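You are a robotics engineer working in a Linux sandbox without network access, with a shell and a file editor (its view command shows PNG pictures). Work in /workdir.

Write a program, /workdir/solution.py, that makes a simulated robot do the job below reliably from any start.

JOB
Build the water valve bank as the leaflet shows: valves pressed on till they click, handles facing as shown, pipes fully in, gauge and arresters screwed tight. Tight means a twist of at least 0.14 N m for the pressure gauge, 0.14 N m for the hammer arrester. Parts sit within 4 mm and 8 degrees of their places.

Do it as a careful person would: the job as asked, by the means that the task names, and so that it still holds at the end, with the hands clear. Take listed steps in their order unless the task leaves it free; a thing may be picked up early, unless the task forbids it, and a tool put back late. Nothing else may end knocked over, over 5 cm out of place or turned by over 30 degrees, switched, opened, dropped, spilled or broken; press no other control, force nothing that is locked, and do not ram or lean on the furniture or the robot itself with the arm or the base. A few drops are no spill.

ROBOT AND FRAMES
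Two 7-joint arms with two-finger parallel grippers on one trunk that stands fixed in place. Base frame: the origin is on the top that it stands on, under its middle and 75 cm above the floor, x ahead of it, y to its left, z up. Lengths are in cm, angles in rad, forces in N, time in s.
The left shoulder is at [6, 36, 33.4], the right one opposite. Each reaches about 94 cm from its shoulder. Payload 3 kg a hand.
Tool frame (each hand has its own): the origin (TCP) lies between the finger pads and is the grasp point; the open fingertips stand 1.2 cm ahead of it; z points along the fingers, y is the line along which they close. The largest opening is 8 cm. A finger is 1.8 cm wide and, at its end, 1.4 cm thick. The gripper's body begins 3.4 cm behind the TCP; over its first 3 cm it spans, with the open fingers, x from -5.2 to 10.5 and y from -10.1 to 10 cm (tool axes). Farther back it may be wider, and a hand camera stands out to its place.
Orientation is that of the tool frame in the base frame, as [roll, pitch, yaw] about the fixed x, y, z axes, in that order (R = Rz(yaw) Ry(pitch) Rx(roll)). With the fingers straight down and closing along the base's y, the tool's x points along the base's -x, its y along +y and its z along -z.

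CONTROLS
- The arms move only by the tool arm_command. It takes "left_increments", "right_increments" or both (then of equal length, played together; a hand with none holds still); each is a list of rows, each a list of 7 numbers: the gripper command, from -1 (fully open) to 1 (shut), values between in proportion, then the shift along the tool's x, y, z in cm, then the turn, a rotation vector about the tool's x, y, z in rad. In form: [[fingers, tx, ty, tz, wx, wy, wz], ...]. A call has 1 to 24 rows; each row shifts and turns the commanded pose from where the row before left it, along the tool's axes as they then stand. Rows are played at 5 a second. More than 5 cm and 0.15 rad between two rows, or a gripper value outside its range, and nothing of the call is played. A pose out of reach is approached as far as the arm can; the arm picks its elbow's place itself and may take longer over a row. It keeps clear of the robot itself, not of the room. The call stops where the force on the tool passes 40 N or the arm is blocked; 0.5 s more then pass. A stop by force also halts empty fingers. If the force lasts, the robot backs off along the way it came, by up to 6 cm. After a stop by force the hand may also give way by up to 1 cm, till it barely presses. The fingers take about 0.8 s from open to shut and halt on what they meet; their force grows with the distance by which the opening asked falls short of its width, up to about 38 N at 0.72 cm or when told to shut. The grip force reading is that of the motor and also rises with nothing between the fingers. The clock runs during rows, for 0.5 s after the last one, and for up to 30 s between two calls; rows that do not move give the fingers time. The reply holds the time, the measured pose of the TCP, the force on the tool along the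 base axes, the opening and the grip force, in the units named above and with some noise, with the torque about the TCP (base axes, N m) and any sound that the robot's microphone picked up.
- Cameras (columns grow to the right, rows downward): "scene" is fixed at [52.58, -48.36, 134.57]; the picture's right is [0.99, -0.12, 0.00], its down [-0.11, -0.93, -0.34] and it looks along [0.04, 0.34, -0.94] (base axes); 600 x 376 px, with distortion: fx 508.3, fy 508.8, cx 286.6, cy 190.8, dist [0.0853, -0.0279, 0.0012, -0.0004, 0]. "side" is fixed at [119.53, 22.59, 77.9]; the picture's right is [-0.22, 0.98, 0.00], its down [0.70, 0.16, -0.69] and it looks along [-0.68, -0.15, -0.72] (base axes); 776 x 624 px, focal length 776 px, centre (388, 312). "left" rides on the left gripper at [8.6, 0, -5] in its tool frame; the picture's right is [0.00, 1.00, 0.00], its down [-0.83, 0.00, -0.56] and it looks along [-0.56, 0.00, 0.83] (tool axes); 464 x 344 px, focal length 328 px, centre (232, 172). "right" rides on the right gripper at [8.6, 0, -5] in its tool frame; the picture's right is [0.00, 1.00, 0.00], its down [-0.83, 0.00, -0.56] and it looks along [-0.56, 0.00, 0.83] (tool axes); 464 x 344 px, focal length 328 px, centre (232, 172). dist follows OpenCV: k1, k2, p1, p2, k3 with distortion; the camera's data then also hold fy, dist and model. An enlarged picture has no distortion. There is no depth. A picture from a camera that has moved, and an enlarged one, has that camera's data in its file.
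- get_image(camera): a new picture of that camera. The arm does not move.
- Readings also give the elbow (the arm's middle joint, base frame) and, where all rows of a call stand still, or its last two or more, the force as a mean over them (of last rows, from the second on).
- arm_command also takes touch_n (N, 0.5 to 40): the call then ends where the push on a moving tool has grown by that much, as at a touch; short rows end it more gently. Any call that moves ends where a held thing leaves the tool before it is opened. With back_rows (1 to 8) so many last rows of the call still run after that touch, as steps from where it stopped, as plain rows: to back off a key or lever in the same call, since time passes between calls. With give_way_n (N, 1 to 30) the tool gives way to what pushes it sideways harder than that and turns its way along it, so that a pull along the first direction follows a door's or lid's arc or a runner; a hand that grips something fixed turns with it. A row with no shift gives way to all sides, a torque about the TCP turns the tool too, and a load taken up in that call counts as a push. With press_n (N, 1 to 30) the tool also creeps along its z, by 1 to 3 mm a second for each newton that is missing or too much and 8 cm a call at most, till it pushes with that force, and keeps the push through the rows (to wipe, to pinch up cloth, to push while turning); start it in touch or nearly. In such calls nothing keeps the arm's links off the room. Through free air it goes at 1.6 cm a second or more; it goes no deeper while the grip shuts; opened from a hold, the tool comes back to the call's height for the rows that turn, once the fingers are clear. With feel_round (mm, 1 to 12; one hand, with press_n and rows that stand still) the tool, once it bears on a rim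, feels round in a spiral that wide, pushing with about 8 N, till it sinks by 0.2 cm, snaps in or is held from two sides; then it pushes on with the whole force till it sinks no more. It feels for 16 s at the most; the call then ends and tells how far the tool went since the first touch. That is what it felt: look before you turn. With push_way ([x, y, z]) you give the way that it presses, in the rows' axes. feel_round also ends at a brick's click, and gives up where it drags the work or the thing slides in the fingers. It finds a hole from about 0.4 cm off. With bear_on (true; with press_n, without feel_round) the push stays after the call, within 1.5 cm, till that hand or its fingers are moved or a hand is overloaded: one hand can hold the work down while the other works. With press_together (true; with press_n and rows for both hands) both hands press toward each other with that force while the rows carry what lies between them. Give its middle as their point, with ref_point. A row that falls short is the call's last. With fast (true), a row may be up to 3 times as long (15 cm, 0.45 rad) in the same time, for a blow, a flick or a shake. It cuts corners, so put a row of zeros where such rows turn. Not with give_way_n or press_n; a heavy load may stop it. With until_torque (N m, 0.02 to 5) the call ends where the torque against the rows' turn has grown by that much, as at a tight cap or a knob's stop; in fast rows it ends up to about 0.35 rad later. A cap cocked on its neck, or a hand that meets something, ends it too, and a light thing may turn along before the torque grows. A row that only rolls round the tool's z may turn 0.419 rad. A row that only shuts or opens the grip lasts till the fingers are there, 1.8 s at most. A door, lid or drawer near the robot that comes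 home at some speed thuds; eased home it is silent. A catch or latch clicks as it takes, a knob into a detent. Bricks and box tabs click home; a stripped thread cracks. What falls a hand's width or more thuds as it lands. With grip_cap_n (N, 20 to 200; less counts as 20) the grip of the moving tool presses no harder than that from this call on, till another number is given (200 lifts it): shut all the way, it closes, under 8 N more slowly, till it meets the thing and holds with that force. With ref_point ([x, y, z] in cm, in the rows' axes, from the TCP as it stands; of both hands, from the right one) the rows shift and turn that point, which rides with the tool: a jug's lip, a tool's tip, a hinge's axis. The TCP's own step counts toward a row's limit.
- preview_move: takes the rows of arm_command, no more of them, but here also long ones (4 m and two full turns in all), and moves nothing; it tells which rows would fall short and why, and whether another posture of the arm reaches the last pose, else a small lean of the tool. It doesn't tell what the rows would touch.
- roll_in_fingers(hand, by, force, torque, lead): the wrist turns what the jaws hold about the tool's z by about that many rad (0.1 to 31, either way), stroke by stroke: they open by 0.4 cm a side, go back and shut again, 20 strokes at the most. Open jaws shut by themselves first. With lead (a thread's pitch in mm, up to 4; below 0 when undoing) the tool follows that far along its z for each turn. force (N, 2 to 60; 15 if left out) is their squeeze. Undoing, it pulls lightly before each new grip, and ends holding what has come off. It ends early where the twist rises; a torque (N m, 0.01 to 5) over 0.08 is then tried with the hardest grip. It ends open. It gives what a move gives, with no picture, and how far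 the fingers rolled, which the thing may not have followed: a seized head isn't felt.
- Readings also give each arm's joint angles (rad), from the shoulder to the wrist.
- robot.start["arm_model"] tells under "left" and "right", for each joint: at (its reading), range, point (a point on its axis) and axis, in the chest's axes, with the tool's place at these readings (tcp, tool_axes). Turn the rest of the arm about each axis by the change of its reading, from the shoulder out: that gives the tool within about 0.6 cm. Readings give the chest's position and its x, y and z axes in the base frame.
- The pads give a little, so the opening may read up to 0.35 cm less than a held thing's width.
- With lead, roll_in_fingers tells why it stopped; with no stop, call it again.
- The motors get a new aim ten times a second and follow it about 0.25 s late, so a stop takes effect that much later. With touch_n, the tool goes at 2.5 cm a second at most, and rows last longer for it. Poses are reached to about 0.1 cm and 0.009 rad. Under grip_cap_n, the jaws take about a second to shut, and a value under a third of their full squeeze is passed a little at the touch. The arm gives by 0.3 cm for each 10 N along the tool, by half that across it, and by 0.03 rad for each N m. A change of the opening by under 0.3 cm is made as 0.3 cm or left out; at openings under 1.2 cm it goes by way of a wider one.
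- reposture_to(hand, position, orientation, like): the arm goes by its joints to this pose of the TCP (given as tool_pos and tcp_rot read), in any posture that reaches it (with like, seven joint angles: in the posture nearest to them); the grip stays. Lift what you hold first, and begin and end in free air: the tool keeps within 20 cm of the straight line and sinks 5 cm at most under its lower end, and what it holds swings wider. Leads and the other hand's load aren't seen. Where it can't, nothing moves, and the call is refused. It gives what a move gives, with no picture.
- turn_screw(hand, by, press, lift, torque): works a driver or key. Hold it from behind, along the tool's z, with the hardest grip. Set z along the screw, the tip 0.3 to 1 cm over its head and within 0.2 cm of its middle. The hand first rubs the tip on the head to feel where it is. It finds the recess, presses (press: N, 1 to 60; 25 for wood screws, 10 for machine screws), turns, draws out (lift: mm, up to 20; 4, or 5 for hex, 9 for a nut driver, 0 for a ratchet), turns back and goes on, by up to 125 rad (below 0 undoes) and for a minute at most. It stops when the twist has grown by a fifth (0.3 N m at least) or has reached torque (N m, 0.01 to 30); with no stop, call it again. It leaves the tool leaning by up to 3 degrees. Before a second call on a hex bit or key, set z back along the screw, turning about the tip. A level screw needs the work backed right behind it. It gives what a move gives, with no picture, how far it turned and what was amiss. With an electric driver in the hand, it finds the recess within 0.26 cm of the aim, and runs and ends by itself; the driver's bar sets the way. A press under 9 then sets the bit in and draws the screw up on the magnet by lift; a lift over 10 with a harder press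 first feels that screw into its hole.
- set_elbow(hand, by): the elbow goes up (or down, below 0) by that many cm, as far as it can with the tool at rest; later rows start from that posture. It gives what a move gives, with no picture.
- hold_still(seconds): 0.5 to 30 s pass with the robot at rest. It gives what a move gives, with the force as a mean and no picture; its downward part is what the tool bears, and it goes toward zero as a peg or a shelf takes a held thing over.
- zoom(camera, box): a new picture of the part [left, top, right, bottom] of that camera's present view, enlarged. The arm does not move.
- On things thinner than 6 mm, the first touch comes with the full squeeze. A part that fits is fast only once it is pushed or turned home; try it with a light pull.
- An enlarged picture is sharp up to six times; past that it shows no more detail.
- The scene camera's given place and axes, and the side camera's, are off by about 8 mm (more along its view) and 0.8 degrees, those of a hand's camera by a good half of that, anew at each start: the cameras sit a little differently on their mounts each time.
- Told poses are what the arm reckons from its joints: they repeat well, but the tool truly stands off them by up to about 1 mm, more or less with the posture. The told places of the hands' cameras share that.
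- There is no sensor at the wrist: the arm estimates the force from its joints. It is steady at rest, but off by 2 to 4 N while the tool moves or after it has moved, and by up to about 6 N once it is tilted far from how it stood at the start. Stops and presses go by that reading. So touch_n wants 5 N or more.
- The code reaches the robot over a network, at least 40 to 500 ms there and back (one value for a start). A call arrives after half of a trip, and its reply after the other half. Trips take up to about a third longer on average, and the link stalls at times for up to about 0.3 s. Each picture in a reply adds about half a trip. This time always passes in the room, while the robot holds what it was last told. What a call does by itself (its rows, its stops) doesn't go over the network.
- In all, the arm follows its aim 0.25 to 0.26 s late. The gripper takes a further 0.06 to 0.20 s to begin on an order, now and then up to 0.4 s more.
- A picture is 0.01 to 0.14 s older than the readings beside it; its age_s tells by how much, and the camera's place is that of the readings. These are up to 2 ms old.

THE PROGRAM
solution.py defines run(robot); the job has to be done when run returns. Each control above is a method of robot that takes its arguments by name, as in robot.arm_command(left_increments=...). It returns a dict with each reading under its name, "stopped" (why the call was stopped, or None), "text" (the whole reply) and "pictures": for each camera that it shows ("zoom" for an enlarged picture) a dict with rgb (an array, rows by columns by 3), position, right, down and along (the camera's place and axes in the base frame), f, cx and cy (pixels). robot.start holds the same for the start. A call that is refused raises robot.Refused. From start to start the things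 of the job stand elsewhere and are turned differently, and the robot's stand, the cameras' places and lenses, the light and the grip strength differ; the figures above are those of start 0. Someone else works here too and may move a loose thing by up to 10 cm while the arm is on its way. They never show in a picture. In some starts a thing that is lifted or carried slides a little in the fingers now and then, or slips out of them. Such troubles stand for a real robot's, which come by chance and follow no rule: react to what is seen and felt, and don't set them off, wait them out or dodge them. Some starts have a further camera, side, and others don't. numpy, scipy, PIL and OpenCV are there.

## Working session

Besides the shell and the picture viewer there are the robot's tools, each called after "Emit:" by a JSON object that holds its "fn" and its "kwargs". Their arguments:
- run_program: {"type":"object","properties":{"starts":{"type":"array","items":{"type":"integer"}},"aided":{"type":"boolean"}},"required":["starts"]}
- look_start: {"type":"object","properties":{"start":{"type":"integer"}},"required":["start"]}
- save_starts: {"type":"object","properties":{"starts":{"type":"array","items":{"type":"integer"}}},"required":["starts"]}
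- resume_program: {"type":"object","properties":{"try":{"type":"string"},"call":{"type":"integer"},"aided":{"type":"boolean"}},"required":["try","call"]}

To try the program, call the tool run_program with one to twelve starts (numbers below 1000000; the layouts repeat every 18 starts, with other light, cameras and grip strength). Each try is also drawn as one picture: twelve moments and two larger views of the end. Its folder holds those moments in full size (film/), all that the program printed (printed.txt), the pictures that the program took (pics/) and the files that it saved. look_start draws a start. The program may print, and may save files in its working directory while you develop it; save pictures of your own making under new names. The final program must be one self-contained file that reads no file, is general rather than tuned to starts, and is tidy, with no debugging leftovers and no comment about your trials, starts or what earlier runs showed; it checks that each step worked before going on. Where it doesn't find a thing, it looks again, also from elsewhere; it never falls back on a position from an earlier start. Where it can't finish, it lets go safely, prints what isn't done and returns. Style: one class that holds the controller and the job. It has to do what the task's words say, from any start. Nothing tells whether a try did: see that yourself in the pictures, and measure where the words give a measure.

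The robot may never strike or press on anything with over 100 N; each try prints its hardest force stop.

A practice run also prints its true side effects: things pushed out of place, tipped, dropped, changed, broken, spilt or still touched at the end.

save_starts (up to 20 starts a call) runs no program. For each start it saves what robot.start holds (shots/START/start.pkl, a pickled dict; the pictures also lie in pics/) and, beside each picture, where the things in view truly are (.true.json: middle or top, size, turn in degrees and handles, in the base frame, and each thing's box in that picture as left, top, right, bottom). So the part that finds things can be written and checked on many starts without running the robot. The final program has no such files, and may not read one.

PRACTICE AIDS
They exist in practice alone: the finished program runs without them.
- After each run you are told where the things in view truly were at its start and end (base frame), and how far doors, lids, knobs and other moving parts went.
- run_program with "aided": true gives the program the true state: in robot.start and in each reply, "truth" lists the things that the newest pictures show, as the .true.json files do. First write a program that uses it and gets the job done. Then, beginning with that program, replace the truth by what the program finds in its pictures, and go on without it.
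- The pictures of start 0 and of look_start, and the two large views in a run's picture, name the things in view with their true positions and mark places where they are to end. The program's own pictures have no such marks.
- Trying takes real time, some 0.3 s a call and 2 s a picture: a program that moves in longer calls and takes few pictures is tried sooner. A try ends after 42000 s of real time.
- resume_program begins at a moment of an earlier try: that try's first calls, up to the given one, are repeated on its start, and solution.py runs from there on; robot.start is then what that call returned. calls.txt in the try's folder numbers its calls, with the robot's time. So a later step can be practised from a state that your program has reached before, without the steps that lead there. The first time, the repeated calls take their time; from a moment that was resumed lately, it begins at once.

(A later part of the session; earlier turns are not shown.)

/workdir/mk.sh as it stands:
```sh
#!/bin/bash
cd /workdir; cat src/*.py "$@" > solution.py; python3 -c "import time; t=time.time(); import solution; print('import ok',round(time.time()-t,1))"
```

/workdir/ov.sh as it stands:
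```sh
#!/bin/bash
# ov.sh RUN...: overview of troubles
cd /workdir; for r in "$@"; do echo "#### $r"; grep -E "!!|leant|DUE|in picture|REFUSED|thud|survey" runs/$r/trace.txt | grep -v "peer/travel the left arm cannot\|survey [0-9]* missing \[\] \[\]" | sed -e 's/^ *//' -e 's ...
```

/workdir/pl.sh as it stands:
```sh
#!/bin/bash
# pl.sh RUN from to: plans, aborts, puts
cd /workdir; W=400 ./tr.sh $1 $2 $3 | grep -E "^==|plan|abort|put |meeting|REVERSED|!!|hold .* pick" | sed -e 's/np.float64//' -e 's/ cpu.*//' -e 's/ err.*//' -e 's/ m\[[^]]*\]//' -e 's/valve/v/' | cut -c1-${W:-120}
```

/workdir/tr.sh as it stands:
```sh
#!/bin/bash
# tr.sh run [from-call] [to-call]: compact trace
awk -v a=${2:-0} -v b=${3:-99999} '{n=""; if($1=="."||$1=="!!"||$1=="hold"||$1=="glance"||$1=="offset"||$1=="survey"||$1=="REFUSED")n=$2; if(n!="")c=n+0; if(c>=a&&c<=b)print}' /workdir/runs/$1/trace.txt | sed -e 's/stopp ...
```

```bash
cd /workdir && for r in 240 243 244 246 251 256; do echo "# $r"; grep -B4 "^  abort" runs/031_start$r/trace.txt | grep -E "abort|plan|REVERSED" | sed -e 's/np.float64//' -e "s/'//g" -e 's/, /,/g' | cut -c1-110 | paste -sd' ' | sed 's/  plan/\nplan/g' | grep . ; done; cat tmp/d1.txt tmp/d2.txt | tail -n +6 | grep -v "^6 \|^18 \|^19 " | sed 's/|lM0 L//g'
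```

```text
# 240
plan (right,red valve,[-15.1,12.3,2.4],use,2,w,6.0,(7.6),lean,0.26,cost,7.14) 10.2s   abort 337 [0.31,0.12] room -1.03 [0.28,-0.13,0.03] 
plan (left,blue valve,[-37.9,-2.5,2.3],use,1,w,4.15,(5.75),lean,0.03,cost,3.19) 0.7s   abort 451 [0.14,0.09] room -0.14 [-0.02,0.13,-0.04] 
plan (left,blue valve,[23.9,13.2,2.6],use,1,w,2.7,(4.3),lean,0.14,cost,3.75) 0.5s   abort 591 [0.64,0.28] room -0.45 [-0.19,0.48,-0.39]
# 243
plan (right,blue valve,[-32.9,11.9,2.4],use,1,w,2.7,(3.6),lean,0.25,cost,5.53) 5.3s   abort 593 [0.17,0.11] room -0.26 [0.09,0.1,-0.1]
# 244
plan (left,red valve,[-21.5,-1.9,2.4],use,2,w,6.0,(7.6),lean,0.21,cost,5.8) 18.3s   abort 176 [0.16,0.09] room -0.1 [-0.14,0.03,-0.07] 
plan (left,blue valve,[27.9,12.9,2.3],use,1,w,4.15,(5.75),lean,0.09,cost,4.5) 2.2s   abort 618 [1.21,0.34] room -0.39 [-0.88,-0.8,-0.25]
# 246
plan (left,red valve,[-25.9,20.5,1.4],use,2,w,6.0,(7.6),lean,0.33,cost,6.08) 8.8s    REVERSED by seams   abort 277 [0.84,3.14] room -1.14 [0.57,-0.51,-0.36] 
plan (left,red valve,[24.0,13.1,2.3],use,1,w,2.7,(4.3),lean,0.03,cost,2.99) 1.0s   abort 300 [0.0,0.0] room -1.19 [0.0,0.0,0.0]
# 251
plan (left,red valve,[-35.2,5.1,2.4],use,1,w,4.15,(5.75),lean,0.27,cost,4.88) 2.2s   abort 262 [0.22,0.04] room -0.12 [0.19,0.07,-0.08] 
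plan (right,red valve,[-4.0,13.1,2.8],use,2,w,6.0,(7.6),lean,0.38,cost,5.46) 7.0s   abort 288 [0.59,0.21] room -0.38 [0.21,-0.22,-0.5] 
plan (left,red valve,[24.0,13.1,2.3],use,1,w,4.15,(5.75),lean,0.06,cost,4.18) 1.6s   abort 315 [0.44,0.13] room -0.7 [-0.16,-0.4,-0.09] 
plan (left,red valve,[29.4,14.8,2.2],use,1,w,4.15,(5.75),lean,0.01,cost,3.06) 0.4s    REVERSED by seams   abort 491 [2.27,3.13] room -2.48 [1.53,-1.3,-1.07] 
plan (left,blue valve,[-23.8,5.8,2.4],use,1,w,4.15,(5.75),lean,0.06,cost,4.99) 3.6s   abort 713 [0.19,0.13] room -0.06 [0.15,0.09,0.06] 
plan (left,blue valve,[29.9,14.2,2.2],use,1,w,4.15,(5.75),lean,0.0,cost,4.35) 1.7s    REVERSED by seams   abort 939 [1.13,3.14] room -2.49 [-0.23,-0.33,-1.06] 
plan (left,blue valve,[24.0,13.1,2.3],use,1,w,4.15,(5.75),lean,0.06,cost,4.08) 1.3s   abort 962 [0.15,0.09] room -0.05 [0.12,0.01,-0.08]
# 256
plan (left,red valve,[30.4,19.3,1.4],use,2,w,6.0,(7.6),lean,0.03,cost,6.11) 5.8s    REVERSED by seams   abort 410 [0.22,3.14] room -2.23 [0.09,-0.2,0.01] 
plan (left,red valve,[32.1,13.0,2.3],use,1,w,4.15,(5.75),lean,0.02,cost,2.94) 0.6s   abort 433 [0.15,0.1] room -0.1 [0.08,0.12,-0.06]
```

```bash
cd /workdir && sleep 420; cat tmp/d1.txt tmp/d2.txt | tail -n +6 | grep -v "^6 \|^18 \|^19 " | sed 's/|lM0 L//g'
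```

```text
13 ok lM0 L|lS5[-21,10] >[18,14](11s) rP4 L|lS6[-39,4] >[21,12](15s) lP4 R|lP3 R|lP4 R|rP4 L|lS5[-24,-8] >[-22,14](12s) lP4 R| 113s
14 ok lM0 L|rP4 L|lS5[-25,14] >[18,14](10s) lP3 R|lP4 R|rP4 L|rS5[-29,7] >[-18,14](9s) rP4 L|lS6[-41,7] >[-32,14](26s) lP4 R| 97s
15 ok lP4 R|rP4 L|lS6[-26,18] >[-29,14](19s) lP3 R|rM0 R|lP3 R|rP5 L|lS7[-37,11] >[-22,14](12s) rP4 L| 92s
16 ok lP5 R|lS5[-7,13] >[18,14](13s) lP4 R|rP5[-23,11] L|rM0 R|lP4 R|lP5 R|lS5[-35,8] >[-18,14](23s) lP3 R| 96s
20 ok [[-43,1],[-15,-19],[-43,10]] rP3 L|lP5[-24,15] R|lS9[-43,10] >[21,14](5s) lP3 R|lP4 R|lP5 R|lS6[-36,13] >[-32,9](30s) lP4 R|lP6[-43,1] R| 140s
21 ok [[-34,14],[-43,15],[-45,-4]] rP4 L|rS5[-26,1] >[-18,14](9s) lP4 R|lS6[-34,14] >[-22,14](8s) rP4 L|rP4 L|lP4 R|lS8[-45,-4] >[-15,14](16s) rP3 L|lS9[-43,15] >[-32,-2](14s) lM1 L| 157s
22 ok [[-22,10],[-44,0],[-38,-3]] lM0 L|rP3 L|lS5[-31,0] >[-22,14](5s) rP4 L|lP3 R|rP4 L|lS6[-33,10] >[-22,14](13s) lP3 R|lS7[-41,11] >[-32,12](14s) lP4 R| 86s
23 ok [[-42,-9],[-21,7],[-43,11]] rP4 L|rP4 L|lP5 R|rP5 L|rP5[-36,12] L|lS6[-42,-9] >[-22,14](22s) rP4 L|lS8[-43,11] !!no free way for the left arm!! >[-19,14](12s) rP3 L| 144s
```

```bash
cd /workdir && pkill -f dry.py; ./mk.sh dev/log.py
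```

```text
import ok 1.1
```

Emit:
{"fn": "run_program", "kwargs": {"starts": [261,274,260,267,262,269,258,271], "aided": true}}

```text
start 261: the program ran to its end; ended at 1450 s after 631 calls; force stops 0; side effects: none; picture: runs/033_start261/film.png
truly, at the start (base frame, cm): blue pipe middle [73.0, 15.4, 5.9], turned 45.0 degrees; blue pipe middle [80.0, 22.5, 5.9], turned 45.0 degrees; blue pipe middle [72.7, 22.8, 5.9], turned 45.0 degrees; blue pipe middle [76.5, 19.0, 5.9], turned 45.0 degrees; red pipe middle [69.1, 19.3, 5.9], turned 45.0 degrees; red pipe middle [76.2, 26.3, 5.9], turned 45.0 degrees; red pipe middle [81.4, 27.8, 5.9], turned 45.0 degrees; blue valve middle [38.1, -26.8, 1.6], turned -56.0 degrees; blue valve middle [31.3, 2.8, 2.0], turned 149.0 degrees; blue valve middle [29.7, -30.3, 1.9], turned -104.0 degrees; blue valve middle [20.1, -13.2, 2.0], turned 116.0 degrees; red valve middle [27.8, -16.9, 2.0], turned -116.0 degrees; red valve middle [34.8, 8.9, 2.0], turned 58.0 degrees; red valve middle [23.9, -0.6, 2.0], turned 127.0 degrees; pressure gauge middle [79.2, 38.1, 2.4], turned 86.0 degrees; hammer arrester middle [64.5, 23.5, 5.8], turned 45.0 degrees
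truly, at the end (base frame, cm): blue pipe middle [73.0, 15.5, 5.9], turned 45.0 degrees; blue pipe middle [80.1, 22.5, 5.9], turned 45.0 degrees; blue pipe middle [72.7, 22.8, 5.9], turned 45.0 degrees; blue pipe middle [76.6, 19.0, 5.9], turned 45.0 degrees; red pipe middle [69.2, 19.3, 5.9], turned 45.0 degrees; red pipe middle [76.3, 26.4, 5.9], turned 45.0 degrees; red pipe middle [81.5, 27.8, 5.9], turned 45.0 degrees; blue valve middle [49.4, -4.0, 9.5], turned 45.0 degrees; blue valve middle [31.4, 2.9, 2.0], turned 149.0 degrees; blue valve middle [45.5, -7.9, 9.5], turned 45.0 degrees; blue valve middle [53.3, -0.1, 9.5], turned 46.0 degrees; red valve middle [46.7, 6.3, 9.5], turned 45.0 degrees; red valve middle [42.6, 2.3, 9.7], turned 29.0 degrees; red valve middle [39.0, -1.5, 9.5], turned 43.0 degrees; pressure gauge middle [51.7, 12.3, 8.9], turned 72.0 degrees; hammer arrester middle [63.8, 11.5, 11.4], turned 90.0 degrees
troubles 6 ['310 fetch/put_down the left hand did not arrive (stopped in row 2 (left hand): the held thing left the t', 'note 440 draw_off False', '562 fetch no blue valve could be taken fit 0.96']
ValueError: dev abort
cpu 415 {'survey': 70, 'plan_pick': 247}

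start 274: the program ran to its end; ended at 2246 s after 923 calls; force stops 1, the hardest at 40 N; side effects: none; picture: runs/033_start274/film.png
truly, at the start (base frame, cm): blue pipe middle [73.0, 15.4, 5.9], turned 45.0 degrees; blue pipe middle [80.0, 22.5, 5.9], turned 45.0 degrees; blue pipe middle [72.7, 22.8, 5.9], turned 45.0 degrees; blue pipe middle [76.5, 19.0, 5.9], turned 45.0 degrees; red pipe middle [69.2, 19.2, 5.9], turned 45.0 degrees; red pipe middle [76.2, 26.3, 5.9], turned 45.0 degrees; red pipe middle [81.5, 27.7, 5.9], turned 45.0 degrees; blue valve middle [30.1, -28.1, 2.2], turned 48.0 degrees; blue valve middle [34.0, 10.2, 2.0], turned -174.0 degrees; blue valve middle [13.5, -15.4, 1.7], turned -173.0 degrees; blue valve middle [20.9, -10.9, 2.0], turned 16.0 degrees; red valve middle [28.6, -17.5, 2.0], turned -106.0 degrees; red valve middle [27.1, 4.8, 2.0], turned -90.0 degrees; red valve middle [26.8, -7.1, 3.9], turned 39.0 degrees; pressure gauge middle [72.3, 37.5, 3.3], turned -56.0 degrees; hammer arrester middle [64.5, 23.5, 5.8], turned 45.0 degrees
truly, at the end (base frame, cm): blue pipe middle [49.1, -3.6, 15.2], turned 65.0 degrees; blue pipe middle [45.2, -7.6, 15.2], turned 31.0 degrees; blue pipe middle [56.9, 4.1, 15.2], turned 0.0 degrees; blue pipe middle [53.0, 0.3, 15.2], turned -30.0 degrees; red pipe middle [46.4, 6.7, 15.2], turned -112.0 degrees; red pipe middle [38.7, -1.0, 15.2], turned 1.0 degrees; red pipe middle [42.5, 2.8, 15.2], turned 0.0 degrees; blue valve middle [53.4, -0.3, 9.5], turned 44.0 degrees; blue valve middle [45.7, -8.0, 9.5], turned 45.0 degrees; blue valve middle [57.3, 3.7, 9.5], turned 44.0 degrees; blue valve middle [49.5, -4.1, 9.5], turned 45.0 degrees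; red valve middle [46.9, 6.2, 9.5], turned 45.0 degrees; red valve middle [43.0, 2.3, 9.5], turned 45.0 degrees; red valve middle [39.1, -1.6, 9.5], turned 45.0 degrees; pressure gauge middle [51.8, 12.2, 8.9], turned 19.0 degrees; hammer arrester middle [63.9, 11.4, 11.4], turned 90.0 degrees
troubles 2 ['504 fetch/put_down the left hand did not arrive (stopped in row 4 (left hand): the held thing left the t', '595 fetch/pick the left hand missed the blue valve fit 0.82']
The valve bank is built.
cpu 468 {'survey': 85, 'plan_pick': 215, 'pick': 41, 'aim': 41, 'set_on': 44, 'put_down': 109}

start 260: the program ran to its end; ended at 1989 s after 947 calls; force stops 0; side effects: none; picture: runs/033_start260/film.png
truly, at the start (base frame, cm): blue pipe middle [73.0, 15.4, 5.9], turned 45.0 degrees; blue pipe middle [80.0, 22.5, 5.9], turned 45.0 degrees; blue pipe middle [72.7, 22.8, 5.9], turned 45.0 degrees; blue pipe middle [76.5, 19.0, 5.9], turned 45.0 degrees; red pipe middle [69.1, 19.3, 5.9], turned 45.0 degrees; red pipe middle [76.2, 26.3, 5.9], turned 45.0 degrees; red pipe middle [81.4, 27.8, 5.9], turned 45.0 degrees; blue valve middle [28.2, -26.6, 2.1], turned 51.0 degrees; blue valve middle [33.5, 6.8, 2.0], turned 86.0 degrees; blue valve middle [18.1, -2.8, 2.1], turned 97.0 degrees; blue valve middle [34.5, -15.2, 2.0], turned -148.0 degrees; red valve middle [20.8, -18.8, 2.0], turned 172.0 degrees; red valve middle [42.0, -17.2, 2.0], turned 125.0 degrees; red valve middle [26.8, -7.1, 3.9], turned 39.0 degrees; pressure gauge middle [67.3, 40.9, 3.3], turned -67.0 degrees; hammer arrester middle [64.5, 23.5, 5.8], turned 45.0 degrees
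truly, at the end (base frame, cm): blue pipe middle [56.8, 4.1, 15.2], turned -65.0 degrees; blue pipe middle [52.9, 0.3, 15.2], turned -30.0 degrees; blue pipe middle [45.1, -7.5, 15.2], turned 30.0 degrees; blue pipe middle [48.9, -3.7, 15.2], turned 25.0 degrees; red pipe middle [38.6, -1.1, 15.2], turned -115.0 degrees; red pipe middle [46.3, 6.8, 15.2], turned 0.0 degrees; red pipe middle [42.4, 2.9, 15.2], turned 0.0 degrees; blue valve middle [53.3, -0.2, 9.5], turned 45.0 degrees; blue valve middle [45.5, -8.1, 9.5], turned 42.0 degrees; blue valve middle [57.2, 3.7, 9.5], turned 44.0 degrees; blue valve middle [49.4, -4.1, 9.5], turned 44.0 degrees; red valve middle [46.8, 6.3, 9.5], turned 45.0 degrees; red valve middle [42.9, 2.4, 9.5], turned 44.0 degrees; red valve middle [39.1, -1.5, 9.5], turned 46.0 degrees; pressure gauge middle [51.7, 12.2, 8.9], turned -82.0 degrees; hammer arrester middle [63.9, 11.4, 11.4], turned 90.0 degrees
troubles 1 ['645 fetch no blue valve could be taken fit 0.9']
The valve bank is built.
cpu 467 {'survey': 47, 'plan_pick': 248, 'pick': 51, 'put_down': 91}

start 267: the program ran to its end; ended at 1911 s after 845 calls; force stops 0; side effects: none; picture: runs/033_start267/film.png
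truly, at the start (base frame, cm): blue pipe middle [73.0, 15.4, 5.9], turned 45.0 degrees; blue pipe middle [80.0, 22.5, 5.9], turned 45.0 degrees; blue pipe middle [72.7, 22.8, 5.9], turned 45.0 degrees; blue pipe middle [76.5, 19.0, 5.9], turned 45.0 degrees; red pipe middle [69.2, 19.2, 5.9], turned 45.0 degrees; red pipe middle [76.2, 26.3, 5.9], turned 45.0 degrees; red pipe middle [81.5, 27.7, 5.9], turned 45.0 degrees; blue valve middle [31.6, -16.3, 2.0], turned -163.0 degrees; blue valve middle [34.7, -10.2, 3.9], turned 30.0 degrees; blue valve middle [16.8, -12.9, 2.0], turned 170.0 degrees; blue valve middle [32.3, -29.0, 2.0], turned -24.0 degrees; red valve middle [23.5, -7.0, 2.0], turned -54.0 degrees; red valve middle [27.9, 4.3, 2.0], turned 132.0 degrees; red valve middle [20.4, 0.3, 1.8], turned 71.0 degrees; pressure gauge middle [67.2, 39.6, 3.3], turned -131.0 degrees; hammer arrester middle [64.5, 23.5, 5.8], turned 45.0 degrees
truly, at the end (base frame, cm): blue pipe middle [45.1, -7.4, 15.2], turned 7.0 degrees; blue pipe middle [52.9, 0.3, 15.2], turned -30.0 degrees; blue pipe middle [56.9, 4.1, 15.2], turned 0.0 degrees; blue pipe middle [49.0, -3.6, 15.2], turned 30.0 degrees; red pipe middle [46.5, 6.9, 15.2], turned -114.0 degrees; red pipe middle [42.6, 3.0, 15.2], turned 30.0 degrees; red pipe middle [38.6, -0.9, 15.2], turned 0.0 degrees; blue valve middle [53.4, -0.2, 9.5], turned 43.0 degrees; blue valve middle [45.6, -7.9, 9.5], turned 44.0 degrees; blue valve middle [57.4, 3.7, 9.5], turned 45.0 degrees; blue valve middle [49.5, -4.0, 9.5], turned 46.0 degrees; red valve middle [39.1, -1.4, 9.5], turned 44.0 degrees; red valve middle [43.1, 2.5, 9.5], turned 45.0 degrees; red valve middle [46.9, 6.4, 9.5], turned 43.0 degrees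; pressure gauge middle [51.9, 12.3, 8.9], turned -116.0 degrees; hammer arrester middle [64.1, 11.4, 11.4], turned 59.0 degrees
troubles 1 ['note 482 draw_off False']
The valve bank is built.
cpu 329 {'survey': 48, 'plan_pick': 106, 'check_hold': 43, 'aim': 56, 'set_on': 59, 'put_down': 47}

start 262: the program ran to its end; ended at 2345 s after 982 calls; force stops 0; side effects: none; picture: runs/033_start262/film.png
truly, at the start (base frame, cm): blue pipe middle [73.0, 15.4, 5.9], turned 45.0 degrees; blue pipe middle [80.0, 22.5, 5.9], turned 45.0 degrees; blue pipe middle [72.7, 22.8, 5.9], turned 45.0 degrees; blue pipe middle [76.5, 19.0, 5.9], turned 45.0 degrees; red pipe middle [69.1, 19.3, 5.9], turned 45.0 degrees; red pipe middle [76.2, 26.3, 5.9], turned 45.0 degrees; red pipe middle [81.4, 27.8, 5.9], turned 45.0 degrees; blue valve middle [24.0, -12.9, 2.0], turned 14.0 degrees; blue valve middle [25.3, 3.0, 2.0], turned 47.0 degrees; blue valve middle [40.0, -23.7, 1.8], turned -23.0 degrees; blue valve middle [32.2, -30.9, 1.4], turned -47.0 degrees; red valve middle [15.8, -7.9, 2.0], turned 141.0 degrees; red valve middle [36.8, -10.7, 2.1], turned 147.0 degrees; red valve middle [21.7, -2.1, 2.0], turned 83.0 degrees; pressure gauge middle [66.9, 40.8, 3.3], turned 127.0 degrees; hammer arrester middle [64.5, 23.5, 5.8], turned 45.0 degrees
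truly, at the end (base frame, cm): blue pipe middle [49.1, -3.5, 15.2], turned -3.0 degrees; blue pipe middle [57.0, 4.2, 15.2], turned 0.0 degrees; blue pipe middle [53.1, 0.3, 15.2], turned -30.0 degrees; blue pipe middle [45.2, -7.5, 15.2], turned 79.0 degrees; red pipe middle [46.5, 6.9, 15.2], turned -113.0 degrees; red pipe middle [42.7, 3.0, 15.2], turned 1.0 degrees; red pipe middle [38.7, -0.9, 15.2], turned 89.0 degrees; blue valve middle [49.6, -4.1, 9.5], turned 43.0 degrees; blue valve middle [53.5, -0.2, 9.5], turned 43.0 degrees; blue valve middle [45.7, -8.0, 9.5], turned 44.0 degrees; blue valve middle [57.5, 3.8, 9.5], turned 48.0 degrees; red valve middle [47.0, 6.3, 9.5], turned 44.0 degrees; red valve middle [39.2, -1.5, 9.5], turned 43.0 degrees; red valve middle [43.1, 2.4, 9.5], turned 43.0 degrees; pressure gauge middle [51.9, 12.3, 8.9], turned -159.0 degrees; hammer arrester middle [57.6, 18.0, 11.4], turned 120.0 degrees
troubles 1 ['605 fetch/pick/check_hold the blue valve is not in the left hand as it should be fit 0.01']
The valve bank is built.
cpu 448 {'survey': 49, 'plan_pick': 193, 'pick': 55, 'aim': 43, 'set_on': 46, 'put_down': 90}

start 269: the program ran to its end; ended at 2128 s after 1033 calls; force stops 1, the hardest at 40 N; side effects: none; picture: runs/033_start269/film.png
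truly, at the start (base frame, cm): blue pipe middle [73.0, 15.4, 5.9], turned 45.0 degrees; blue pipe middle [80.0, 22.5, 5.9], turned 45.0 degrees; blue pipe middle [72.7, 22.8, 5.9], turned 45.0 degrees; blue pipe middle [76.5, 19.0, 5.9], turned 45.0 degrees; red pipe middle [69.2, 19.2, 5.9], turned 45.0 degrees; red pipe middle [76.2, 26.3, 5.9], turned 45.0 degrees; red pipe middle [81.5, 27.7, 5.9], turned 45.0 degrees; blue valve middle [38.7, -25.1, 1.7], turned 3.0 degrees; blue valve middle [29.3, 0.2, 2.0], turned 45.0 degrees; blue valve middle [18.4, -5.1, 2.0], turned 31.0 degrees; blue valve middle [30.0, -8.1, 2.0], turned -125.0 degrees; red valve middle [23.0, -16.7, 2.2], turned -76.0 degrees; red valve middle [40.0, 15.0, 2.0], turned -60.0 degrees; red valve middle [29.6, 10.7, 1.6], turned 95.0 degrees; pressure gauge middle [87.6, 29.8, 2.4], turned -41.0 degrees; hammer arrester middle [64.5, 23.5, 5.8], turned 45.0 degrees
truly, at the end (base frame, cm): blue pipe middle [49.0, -3.6, 15.2], turned 98.0 degrees; blue pipe middle [52.9, 0.3, 15.2], turned -30.0 degrees; blue pipe middle [45.2, -7.4, 15.2], turned 31.0 degrees; blue pipe middle [56.7, 4.3, 15.2], turned 1.0 degrees; red pipe middle [46.3, 6.8, 15.2], turned -112.0 degrees; red pipe middle [38.6, -1.0, 15.2], turned 0.0 degrees; red pipe middle [42.5, 2.9, 15.2], turned 1.0 degrees; blue valve middle [45.7, -8.0, 9.5], turned 46.0 degrees; blue valve middle [49.5, -4.1, 9.5], turned 41.0 degrees; blue valve middle [53.4, -0.2, 9.5], turned 42.0 degrees; blue valve middle [57.2, 3.8, 9.5], turned 44.0 degrees; red valve middle [46.9, 6.3, 9.5], turned 48.0 degrees; red valve middle [39.1, -1.5, 9.5], turned 47.0 degrees; red valve middle [43.0, 2.4, 9.5], turned 46.0 degrees;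 pressure gauge middle [51.7, 12.3, 8.9], turned -62.0 degrees; hammer arrester middle [57.3, 18.0, 11.4], turned 60.0 degrees
troubles 2 ['77 fetch/pick/check_hold the gauge is not in the left hand as it should be fit 0.14', '447 fetch/hand_over/check_hold the red valve is not in the left hand as it should be fit 0.09']
The valve bank is built.
cpu 423 {'survey': 56, 'plan_pick': 182, 'pick': 56, 'put_down': 82}

start 258: the program ran to its end; ended at 2538 s after 1076 calls; force stops 0; side effects: none; picture: runs/033_start258/film.png
truly, at the start (base frame, cm): blue pipe middle [73.0, 15.4, 5.9], turned 45.0 degrees; blue pipe middle [80.0, 22.5, 5.9], turned 45.0 degrees; blue pipe middle [72.7, 22.8, 5.9], turned 45.0 degrees; blue pipe middle [76.5, 19.0, 5.9], turned 45.0 degrees; red pipe middle [69.2, 19.2, 5.9], turned 45.0 degrees; red pipe middle [76.2, 26.3, 5.9], turned 45.0 degrees; red pipe middle [81.5, 27.7, 5.9], turned 45.0 degrees; blue valve middle [31.6, -16.9, 2.0], turned -60.0 degrees; blue valve middle [34.7, -10.2, 3.9], turned 30.0 degrees; blue valve middle [17.3, -17.4, 1.8], turned -144.0 degrees; blue valve middle [26.8, -22.8, 2.0], turned 53.0 degrees; red valve middle [22.4, -9.3, 2.0], turned 40.0 degrees; red valve middle [31.4, 3.4, 2.0], turned 163.0 degrees; red valve middle [27.9, -3.6, 2.0], turned 54.0 degrees; pressure gauge middle [67.9, 36.6, 3.3], turned 174.0 degrees; hammer arrester middle [64.5, 23.5, 5.8], turned 45.0 degrees
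truly, at the end (base frame, cm): blue pipe middle [49.1, -3.7, 15.2], turned 94.0 degrees; blue pipe middle [53.0, 0.3, 15.2], turned -30.0 degrees; blue pipe middle [45.2, -7.6, 15.2], turned 8.0 degrees; blue pipe middle [56.8, 4.1, 15.2], turned 0.0 degrees; red pipe middle [46.4, 6.7, 15.2], turned -112.0 degrees; red pipe middle [38.6, -1.1, 15.2], turned 0.0 degrees; red pipe middle [42.5, 2.8, 15.2], turned -2.0 degrees; blue valve middle [49.6, -4.1, 9.5], turned 46.0 degrees; blue valve middle [45.7, -8.0, 9.5], turned 45.0 degrees; blue valve middle [57.3, 3.7, 9.5], turned 45.0 degrees; blue valve middle [53.4, -0.2, 9.5], turned 46.0 degrees; red valve middle [43.0, 2.3, 9.5], turned 43.0 degrees; red valve middle [46.8, 6.2, 9.5], turned 42.0 degrees; red valve middle [39.1, -1.6, 9.5], turned 44.0 degrees; pressure gauge middle [51.7, 12.3, 8.9], turned 155.0 degrees; hammer arrester middle [57.4, 17.9, 11.4], turned 90.0 degrees
troubles 2 ['475 fetch/pick/travel the left arm did not get through (out of reach) fit 0.98', '655 fetch/pick/travel the left arm did not get through (out of reach) fit 0.99']
The valve bank is built.
cpu 728 {'survey': 62, 'plan_pick': 466, 'glance': 44, 'pick': 62, 'put_down': 153}

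start 271: the program ran to its end; ended at 2321 s after 1112 calls; force stops 0; side effects: none; picture: runs/033_start271/film.png
truly, at the start (base frame, cm): blue pipe middle [73.0, 15.4, 5.9], turned 45.0 degrees; blue pipe middle [80.0, 22.5, 5.9], turned 45.0 degrees; blue pipe middle [72.7, 22.8, 5.9], turned 45.0 degrees; blue pipe middle [76.5, 19.0, 5.9], turned 45.0 degrees; red pipe middle [69.1, 19.3, 5.9], turned 45.0 degrees; red pipe middle [76.2, 26.3, 5.9], turned 45.0 degrees; red pipe middle [81.4, 27.8, 5.9], turned 45.0 degrees; blue valve middle [28.0, -26.1, 2.1], turned 33.0 degrees; blue valve middle [32.6, -6.0, 2.0], turned -39.0 degrees; blue valve middle [16.9, -3.1, 1.8], turned 101.0 degrees; blue valve middle [18.9, -17.2, 2.0], turned 2.0 degrees; red valve middle [23.4, -12.5, 2.0], turned -38.0 degrees; red valve middle [47.2, -16.4, 1.4], turned -40.0 degrees; red valve middle [24.9, -2.8, 2.0], turned -63.0 degrees; pressure gauge middle [78.3, 33.5, 3.3], turned -165.0 degrees; hammer arrester middle [64.5, 23.5, 5.8], turned 45.0 degrees
truly, at the end (base frame, cm): blue pipe middle [49.0, -3.5, 15.2], turned 96.0 degrees; blue pipe middle [52.8, 0.4, 15.2], turned -33.0 degrees; blue pipe middle [45.1, -7.5, 15.2], turned 28.0 degrees; blue pipe middle [56.7, 4.3, 15.2], turned 0.0 degrees; red pipe middle [46.2, 6.8, 15.2], turned -112.0 degrees; red pipe middle [42.4, 2.9, 15.2], turned 1.0 degrees; red pipe middle [38.5, -1.0, 15.2], turned 0.0 degrees; blue valve middle [49.5, -4.0, 9.5], turned 46.0 degrees; blue valve middle [57.2, 3.8, 9.5], turned 46.0 degrees; blue valve middle [53.3, -0.1, 9.5], turned 42.0 degrees; blue valve middle [45.6, -8.0, 9.5], turned 45.0 degrees; red valve middle [46.8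, 6.4, 9.5], turned 47.0 degrees; red valve middle [39.0, -1.5, 9.5], turned 42.0 degrees; red valve middle [42.9, 2.4, 9.5], turned 45.0 degrees; pressure gauge middle [51.6, 12.3, 8.9], turned 149.0 degrees; hammer arrester middle [57.2, 18.1, 11.4], turned 31.0 degrees
troubles 2 ['527 fetch/pick the right hand did not arrive (it fell short) fit 0.89', '1007 set_on the blue pipe did not go onto its mate fit 0.81']
The valve bank is built.
cpu 535 {'follow_bank': 42, 'survey': 67, 'plan_pick': 244, 'check_hold': 41, 'pick': 51, 'aim': 59, 'set_on': 65, 'put_down': 155}
```

```bash
cd /workdir; W=125 ./pl.sh 033_start261 150 640 | grep -v "hold\|meeting" | head -50; W=150 ./ov.sh 033_start274 033_start260 033_start267 033_start262 033_start269 033_start258 033_start271
```

```text
== red v at port 1 call 172 t532.2
  plan (left,red v,[-9.8,13.9,2.4],use,1,w,4.15,(5.75),lean,0.02,cost,4.28) 1.3s
  plan None 29.5s
  plan (right,blue v,[-15.7,11.6,2.4],use,2,w,6.0,(6.9),lean,0.29,cost,6.38) 6.2s
  abort 179 [0.16,0.11] room -0.44 [0.15,0.01,-0.05]
  plan (left,red v,[-9.8,13.9,2.4],use,1,w,4.15,(5.75),lean,0.02,cost,4.3) 1.2s
  plan (left,blue v,[-15.6,11.6,2.3],use,2,w,4.15,(5.75),lean,0.31,cost,8.92) 28.1s
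  plan None 0.0s
  plan (right,red v,[-23.6,14.4,2.4],use,1,w,4.15,(5.75),lean,0.03,cost,4.18) 2.9s
== red v at port 1 call 225 t672.8
  plan (right,red v,[-13.6,4.6,9.5],use,0,w,2.7,(4.3),lean,0.0,cost,0.02) 0.2s
== red v at port 2 call 246 t705.5
  plan (left,red v,[-9.8,13.9,2.4],use,1,w,4.15,(5.75),lean,0.02,cost,4.3) 1.1s
  plan (left,blue v,[-15.6,11.6,2.3],use,2,w,4.15,(5.75),lean,0.31,cost,8.77) 30.3s
  plan None 0.0s
  plan (left,red v,[-9.8,13.9,2.4],use,1,w,4.15,(5.75),lean,0.02,cost,4.3) 1.4s
== red v at port 3 call 293 t807.7
  plan None 0.0s
  plan (left,red v,[-31.8,1.0,2.4],use,2,w,6.0,(7.6),lean,0.02,cost,4.8) 1.2s
  plan None 1.9s
  plan (left,red v,[-25.8,14.5,2.3],use,1,w,4.15,(5.75),lean,0.02,cost,3.59) 0.6s
  plan None 0.6s
  plan None 0.7s
  plan (left,red v,[-25.8,14.5,2.3],use,1,w,4.15,(5.75),lean,0.02,cost,4.18) 1.1s
  plan None 0.7s
  plan (left,red v,[18.4,14.5,2.3],use,1,w,4.15,(5.75),lean,0.02,cost,3.63) 0.6s
   !! 310 fetch/put_down the left hand did not arrive (stopped in row 2 (left hand): the held thing left the tool; the comman
== red v at port 3 call 337 t883.2
  plan None 0.0s
  plan (left,red v,[-24.8,13.6,2.4],use,1,w,4.15,(5.75),lean,0.05,cost,3.78) 0.4s
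== blue v at port 1 call 391 t976.0
  plan None 0.0s
  plan (left,blue v,[-40.3,-9.8,2.4],use,1,w,2.7,(4.3),lean,0.22,cost,3.88) 1.5s
== blue v at port 2 call 447 t1064.7
  plan None 0.0s
  plan (left,blue v,[-31.6,-13.1,2.0],use,1,w,4.15,(5.75),lean,0.19,cost,4.69) 4.0s
== blue v at port 3 call 495 t1142.7
  plan None 0.0s
  plan (left,blue v,[-35.5,8.3,2.4],use,2,w,6.0,(7.6),lean,0.26,cost,5.26) 5.4s
  plan None 1.2s
  plan None 1.6s
  plan None 1.2s
  plan None 1.2s
  plan None 1.9s
  plan None 1.3s
  plan None 2.4s
  plan None 1.0s
  plan None 1.3s
  plan None 1.3s
  plan None 1.4s
#### 033_start274
REFUSED 371 reposture_to left [30.0,-28.0,18.0] it found no way there; nothing moved
!! 504 fetch/put_down the left hand SLIP
!! 595 fetch/pick the left hand missed the blue valve
#### 033_start260
survey 66 missing [] [(gg,[36.4,13.8,3.4],0.71),(rv,[-26.1,9.1,3.9],0.67)] 42s
REFUSED 523 reposture_to left [32.0,-9.0,20.0] it found no way there; nothing moved
!! 645 fetch no blue valve could be taken
#### 033_start267
survey 66 missing [] [(bv,[-22.5,1.6,3.9],0.61)] 48s
!! note 482 draw_off False
#### 033_start262
!! 605 fetch/pick/check_hold the blue valve NOTHELD left
REFUSED 633 reposture_to left [31.0,-30.0,18.0] it found no way there; nothing moved
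inspect 828  rv0.91/0.0/2 rv0.85/0.0/3 rv0.85/0.0/1 bv0.85/0.2/19 bv0.89/0.1/2 bv0.88/0.1/2 bv0.87/0.0/4 rp0.88/0.9/0 rp0.90/0.7/0 rp0.84/0.6/0 DUE
#### 033_start269
survey 66 missing [] [(gg,[43.1,-8.3,2.4],0.72)] 38s
!! 77 fetch/pick/check_hold the gauge NOTHELD left
!! 447 fetch/hand_over/check_hold the red valve NOTHELD left
survey 479 missing [] [(bv,[-31.1,-12.7,1.9],0.74)] 8s
#### 033_start258
survey 66 missing [] [(bv,[-22.6,1.6,3.9],0.72)] 52s
REFUSED 474 reposture_to left [21.0,-21.0,18.0] it found no way there; nothing moved
!! 475 fetch/pick/travel the left arm did not get through (out of reach)
REFUSED 654 reposture_to left [21.0,-21.0,18.0] it found no way there; nothing moved
!! 655 fetch/pick/travel the left arm did not get through (out of reach)
inspect 806  rv0.87/0.2/15 rv0.88/0.0/2 rv0.88/0.0/2 bv0.87/0.0/0 bv0.91/0.1/0 bv0.90/0.1/1 bv0.89/0.0/0 DUE
#### 033_start271
survey 66 missing [] [(bv,[-39.5,7.6,2.0],0.75),(bv,[-21.4,6.0,2.3],0.73)] 60s
REFUSED 320 reposture_to left [26.0,-26.0,18.0] it found no way there; nothing moved
!! 527 fetch/pick the right hand did not arrive (it fell short)
!! 1007 set_on the blue pipe did not go onto its mate
```

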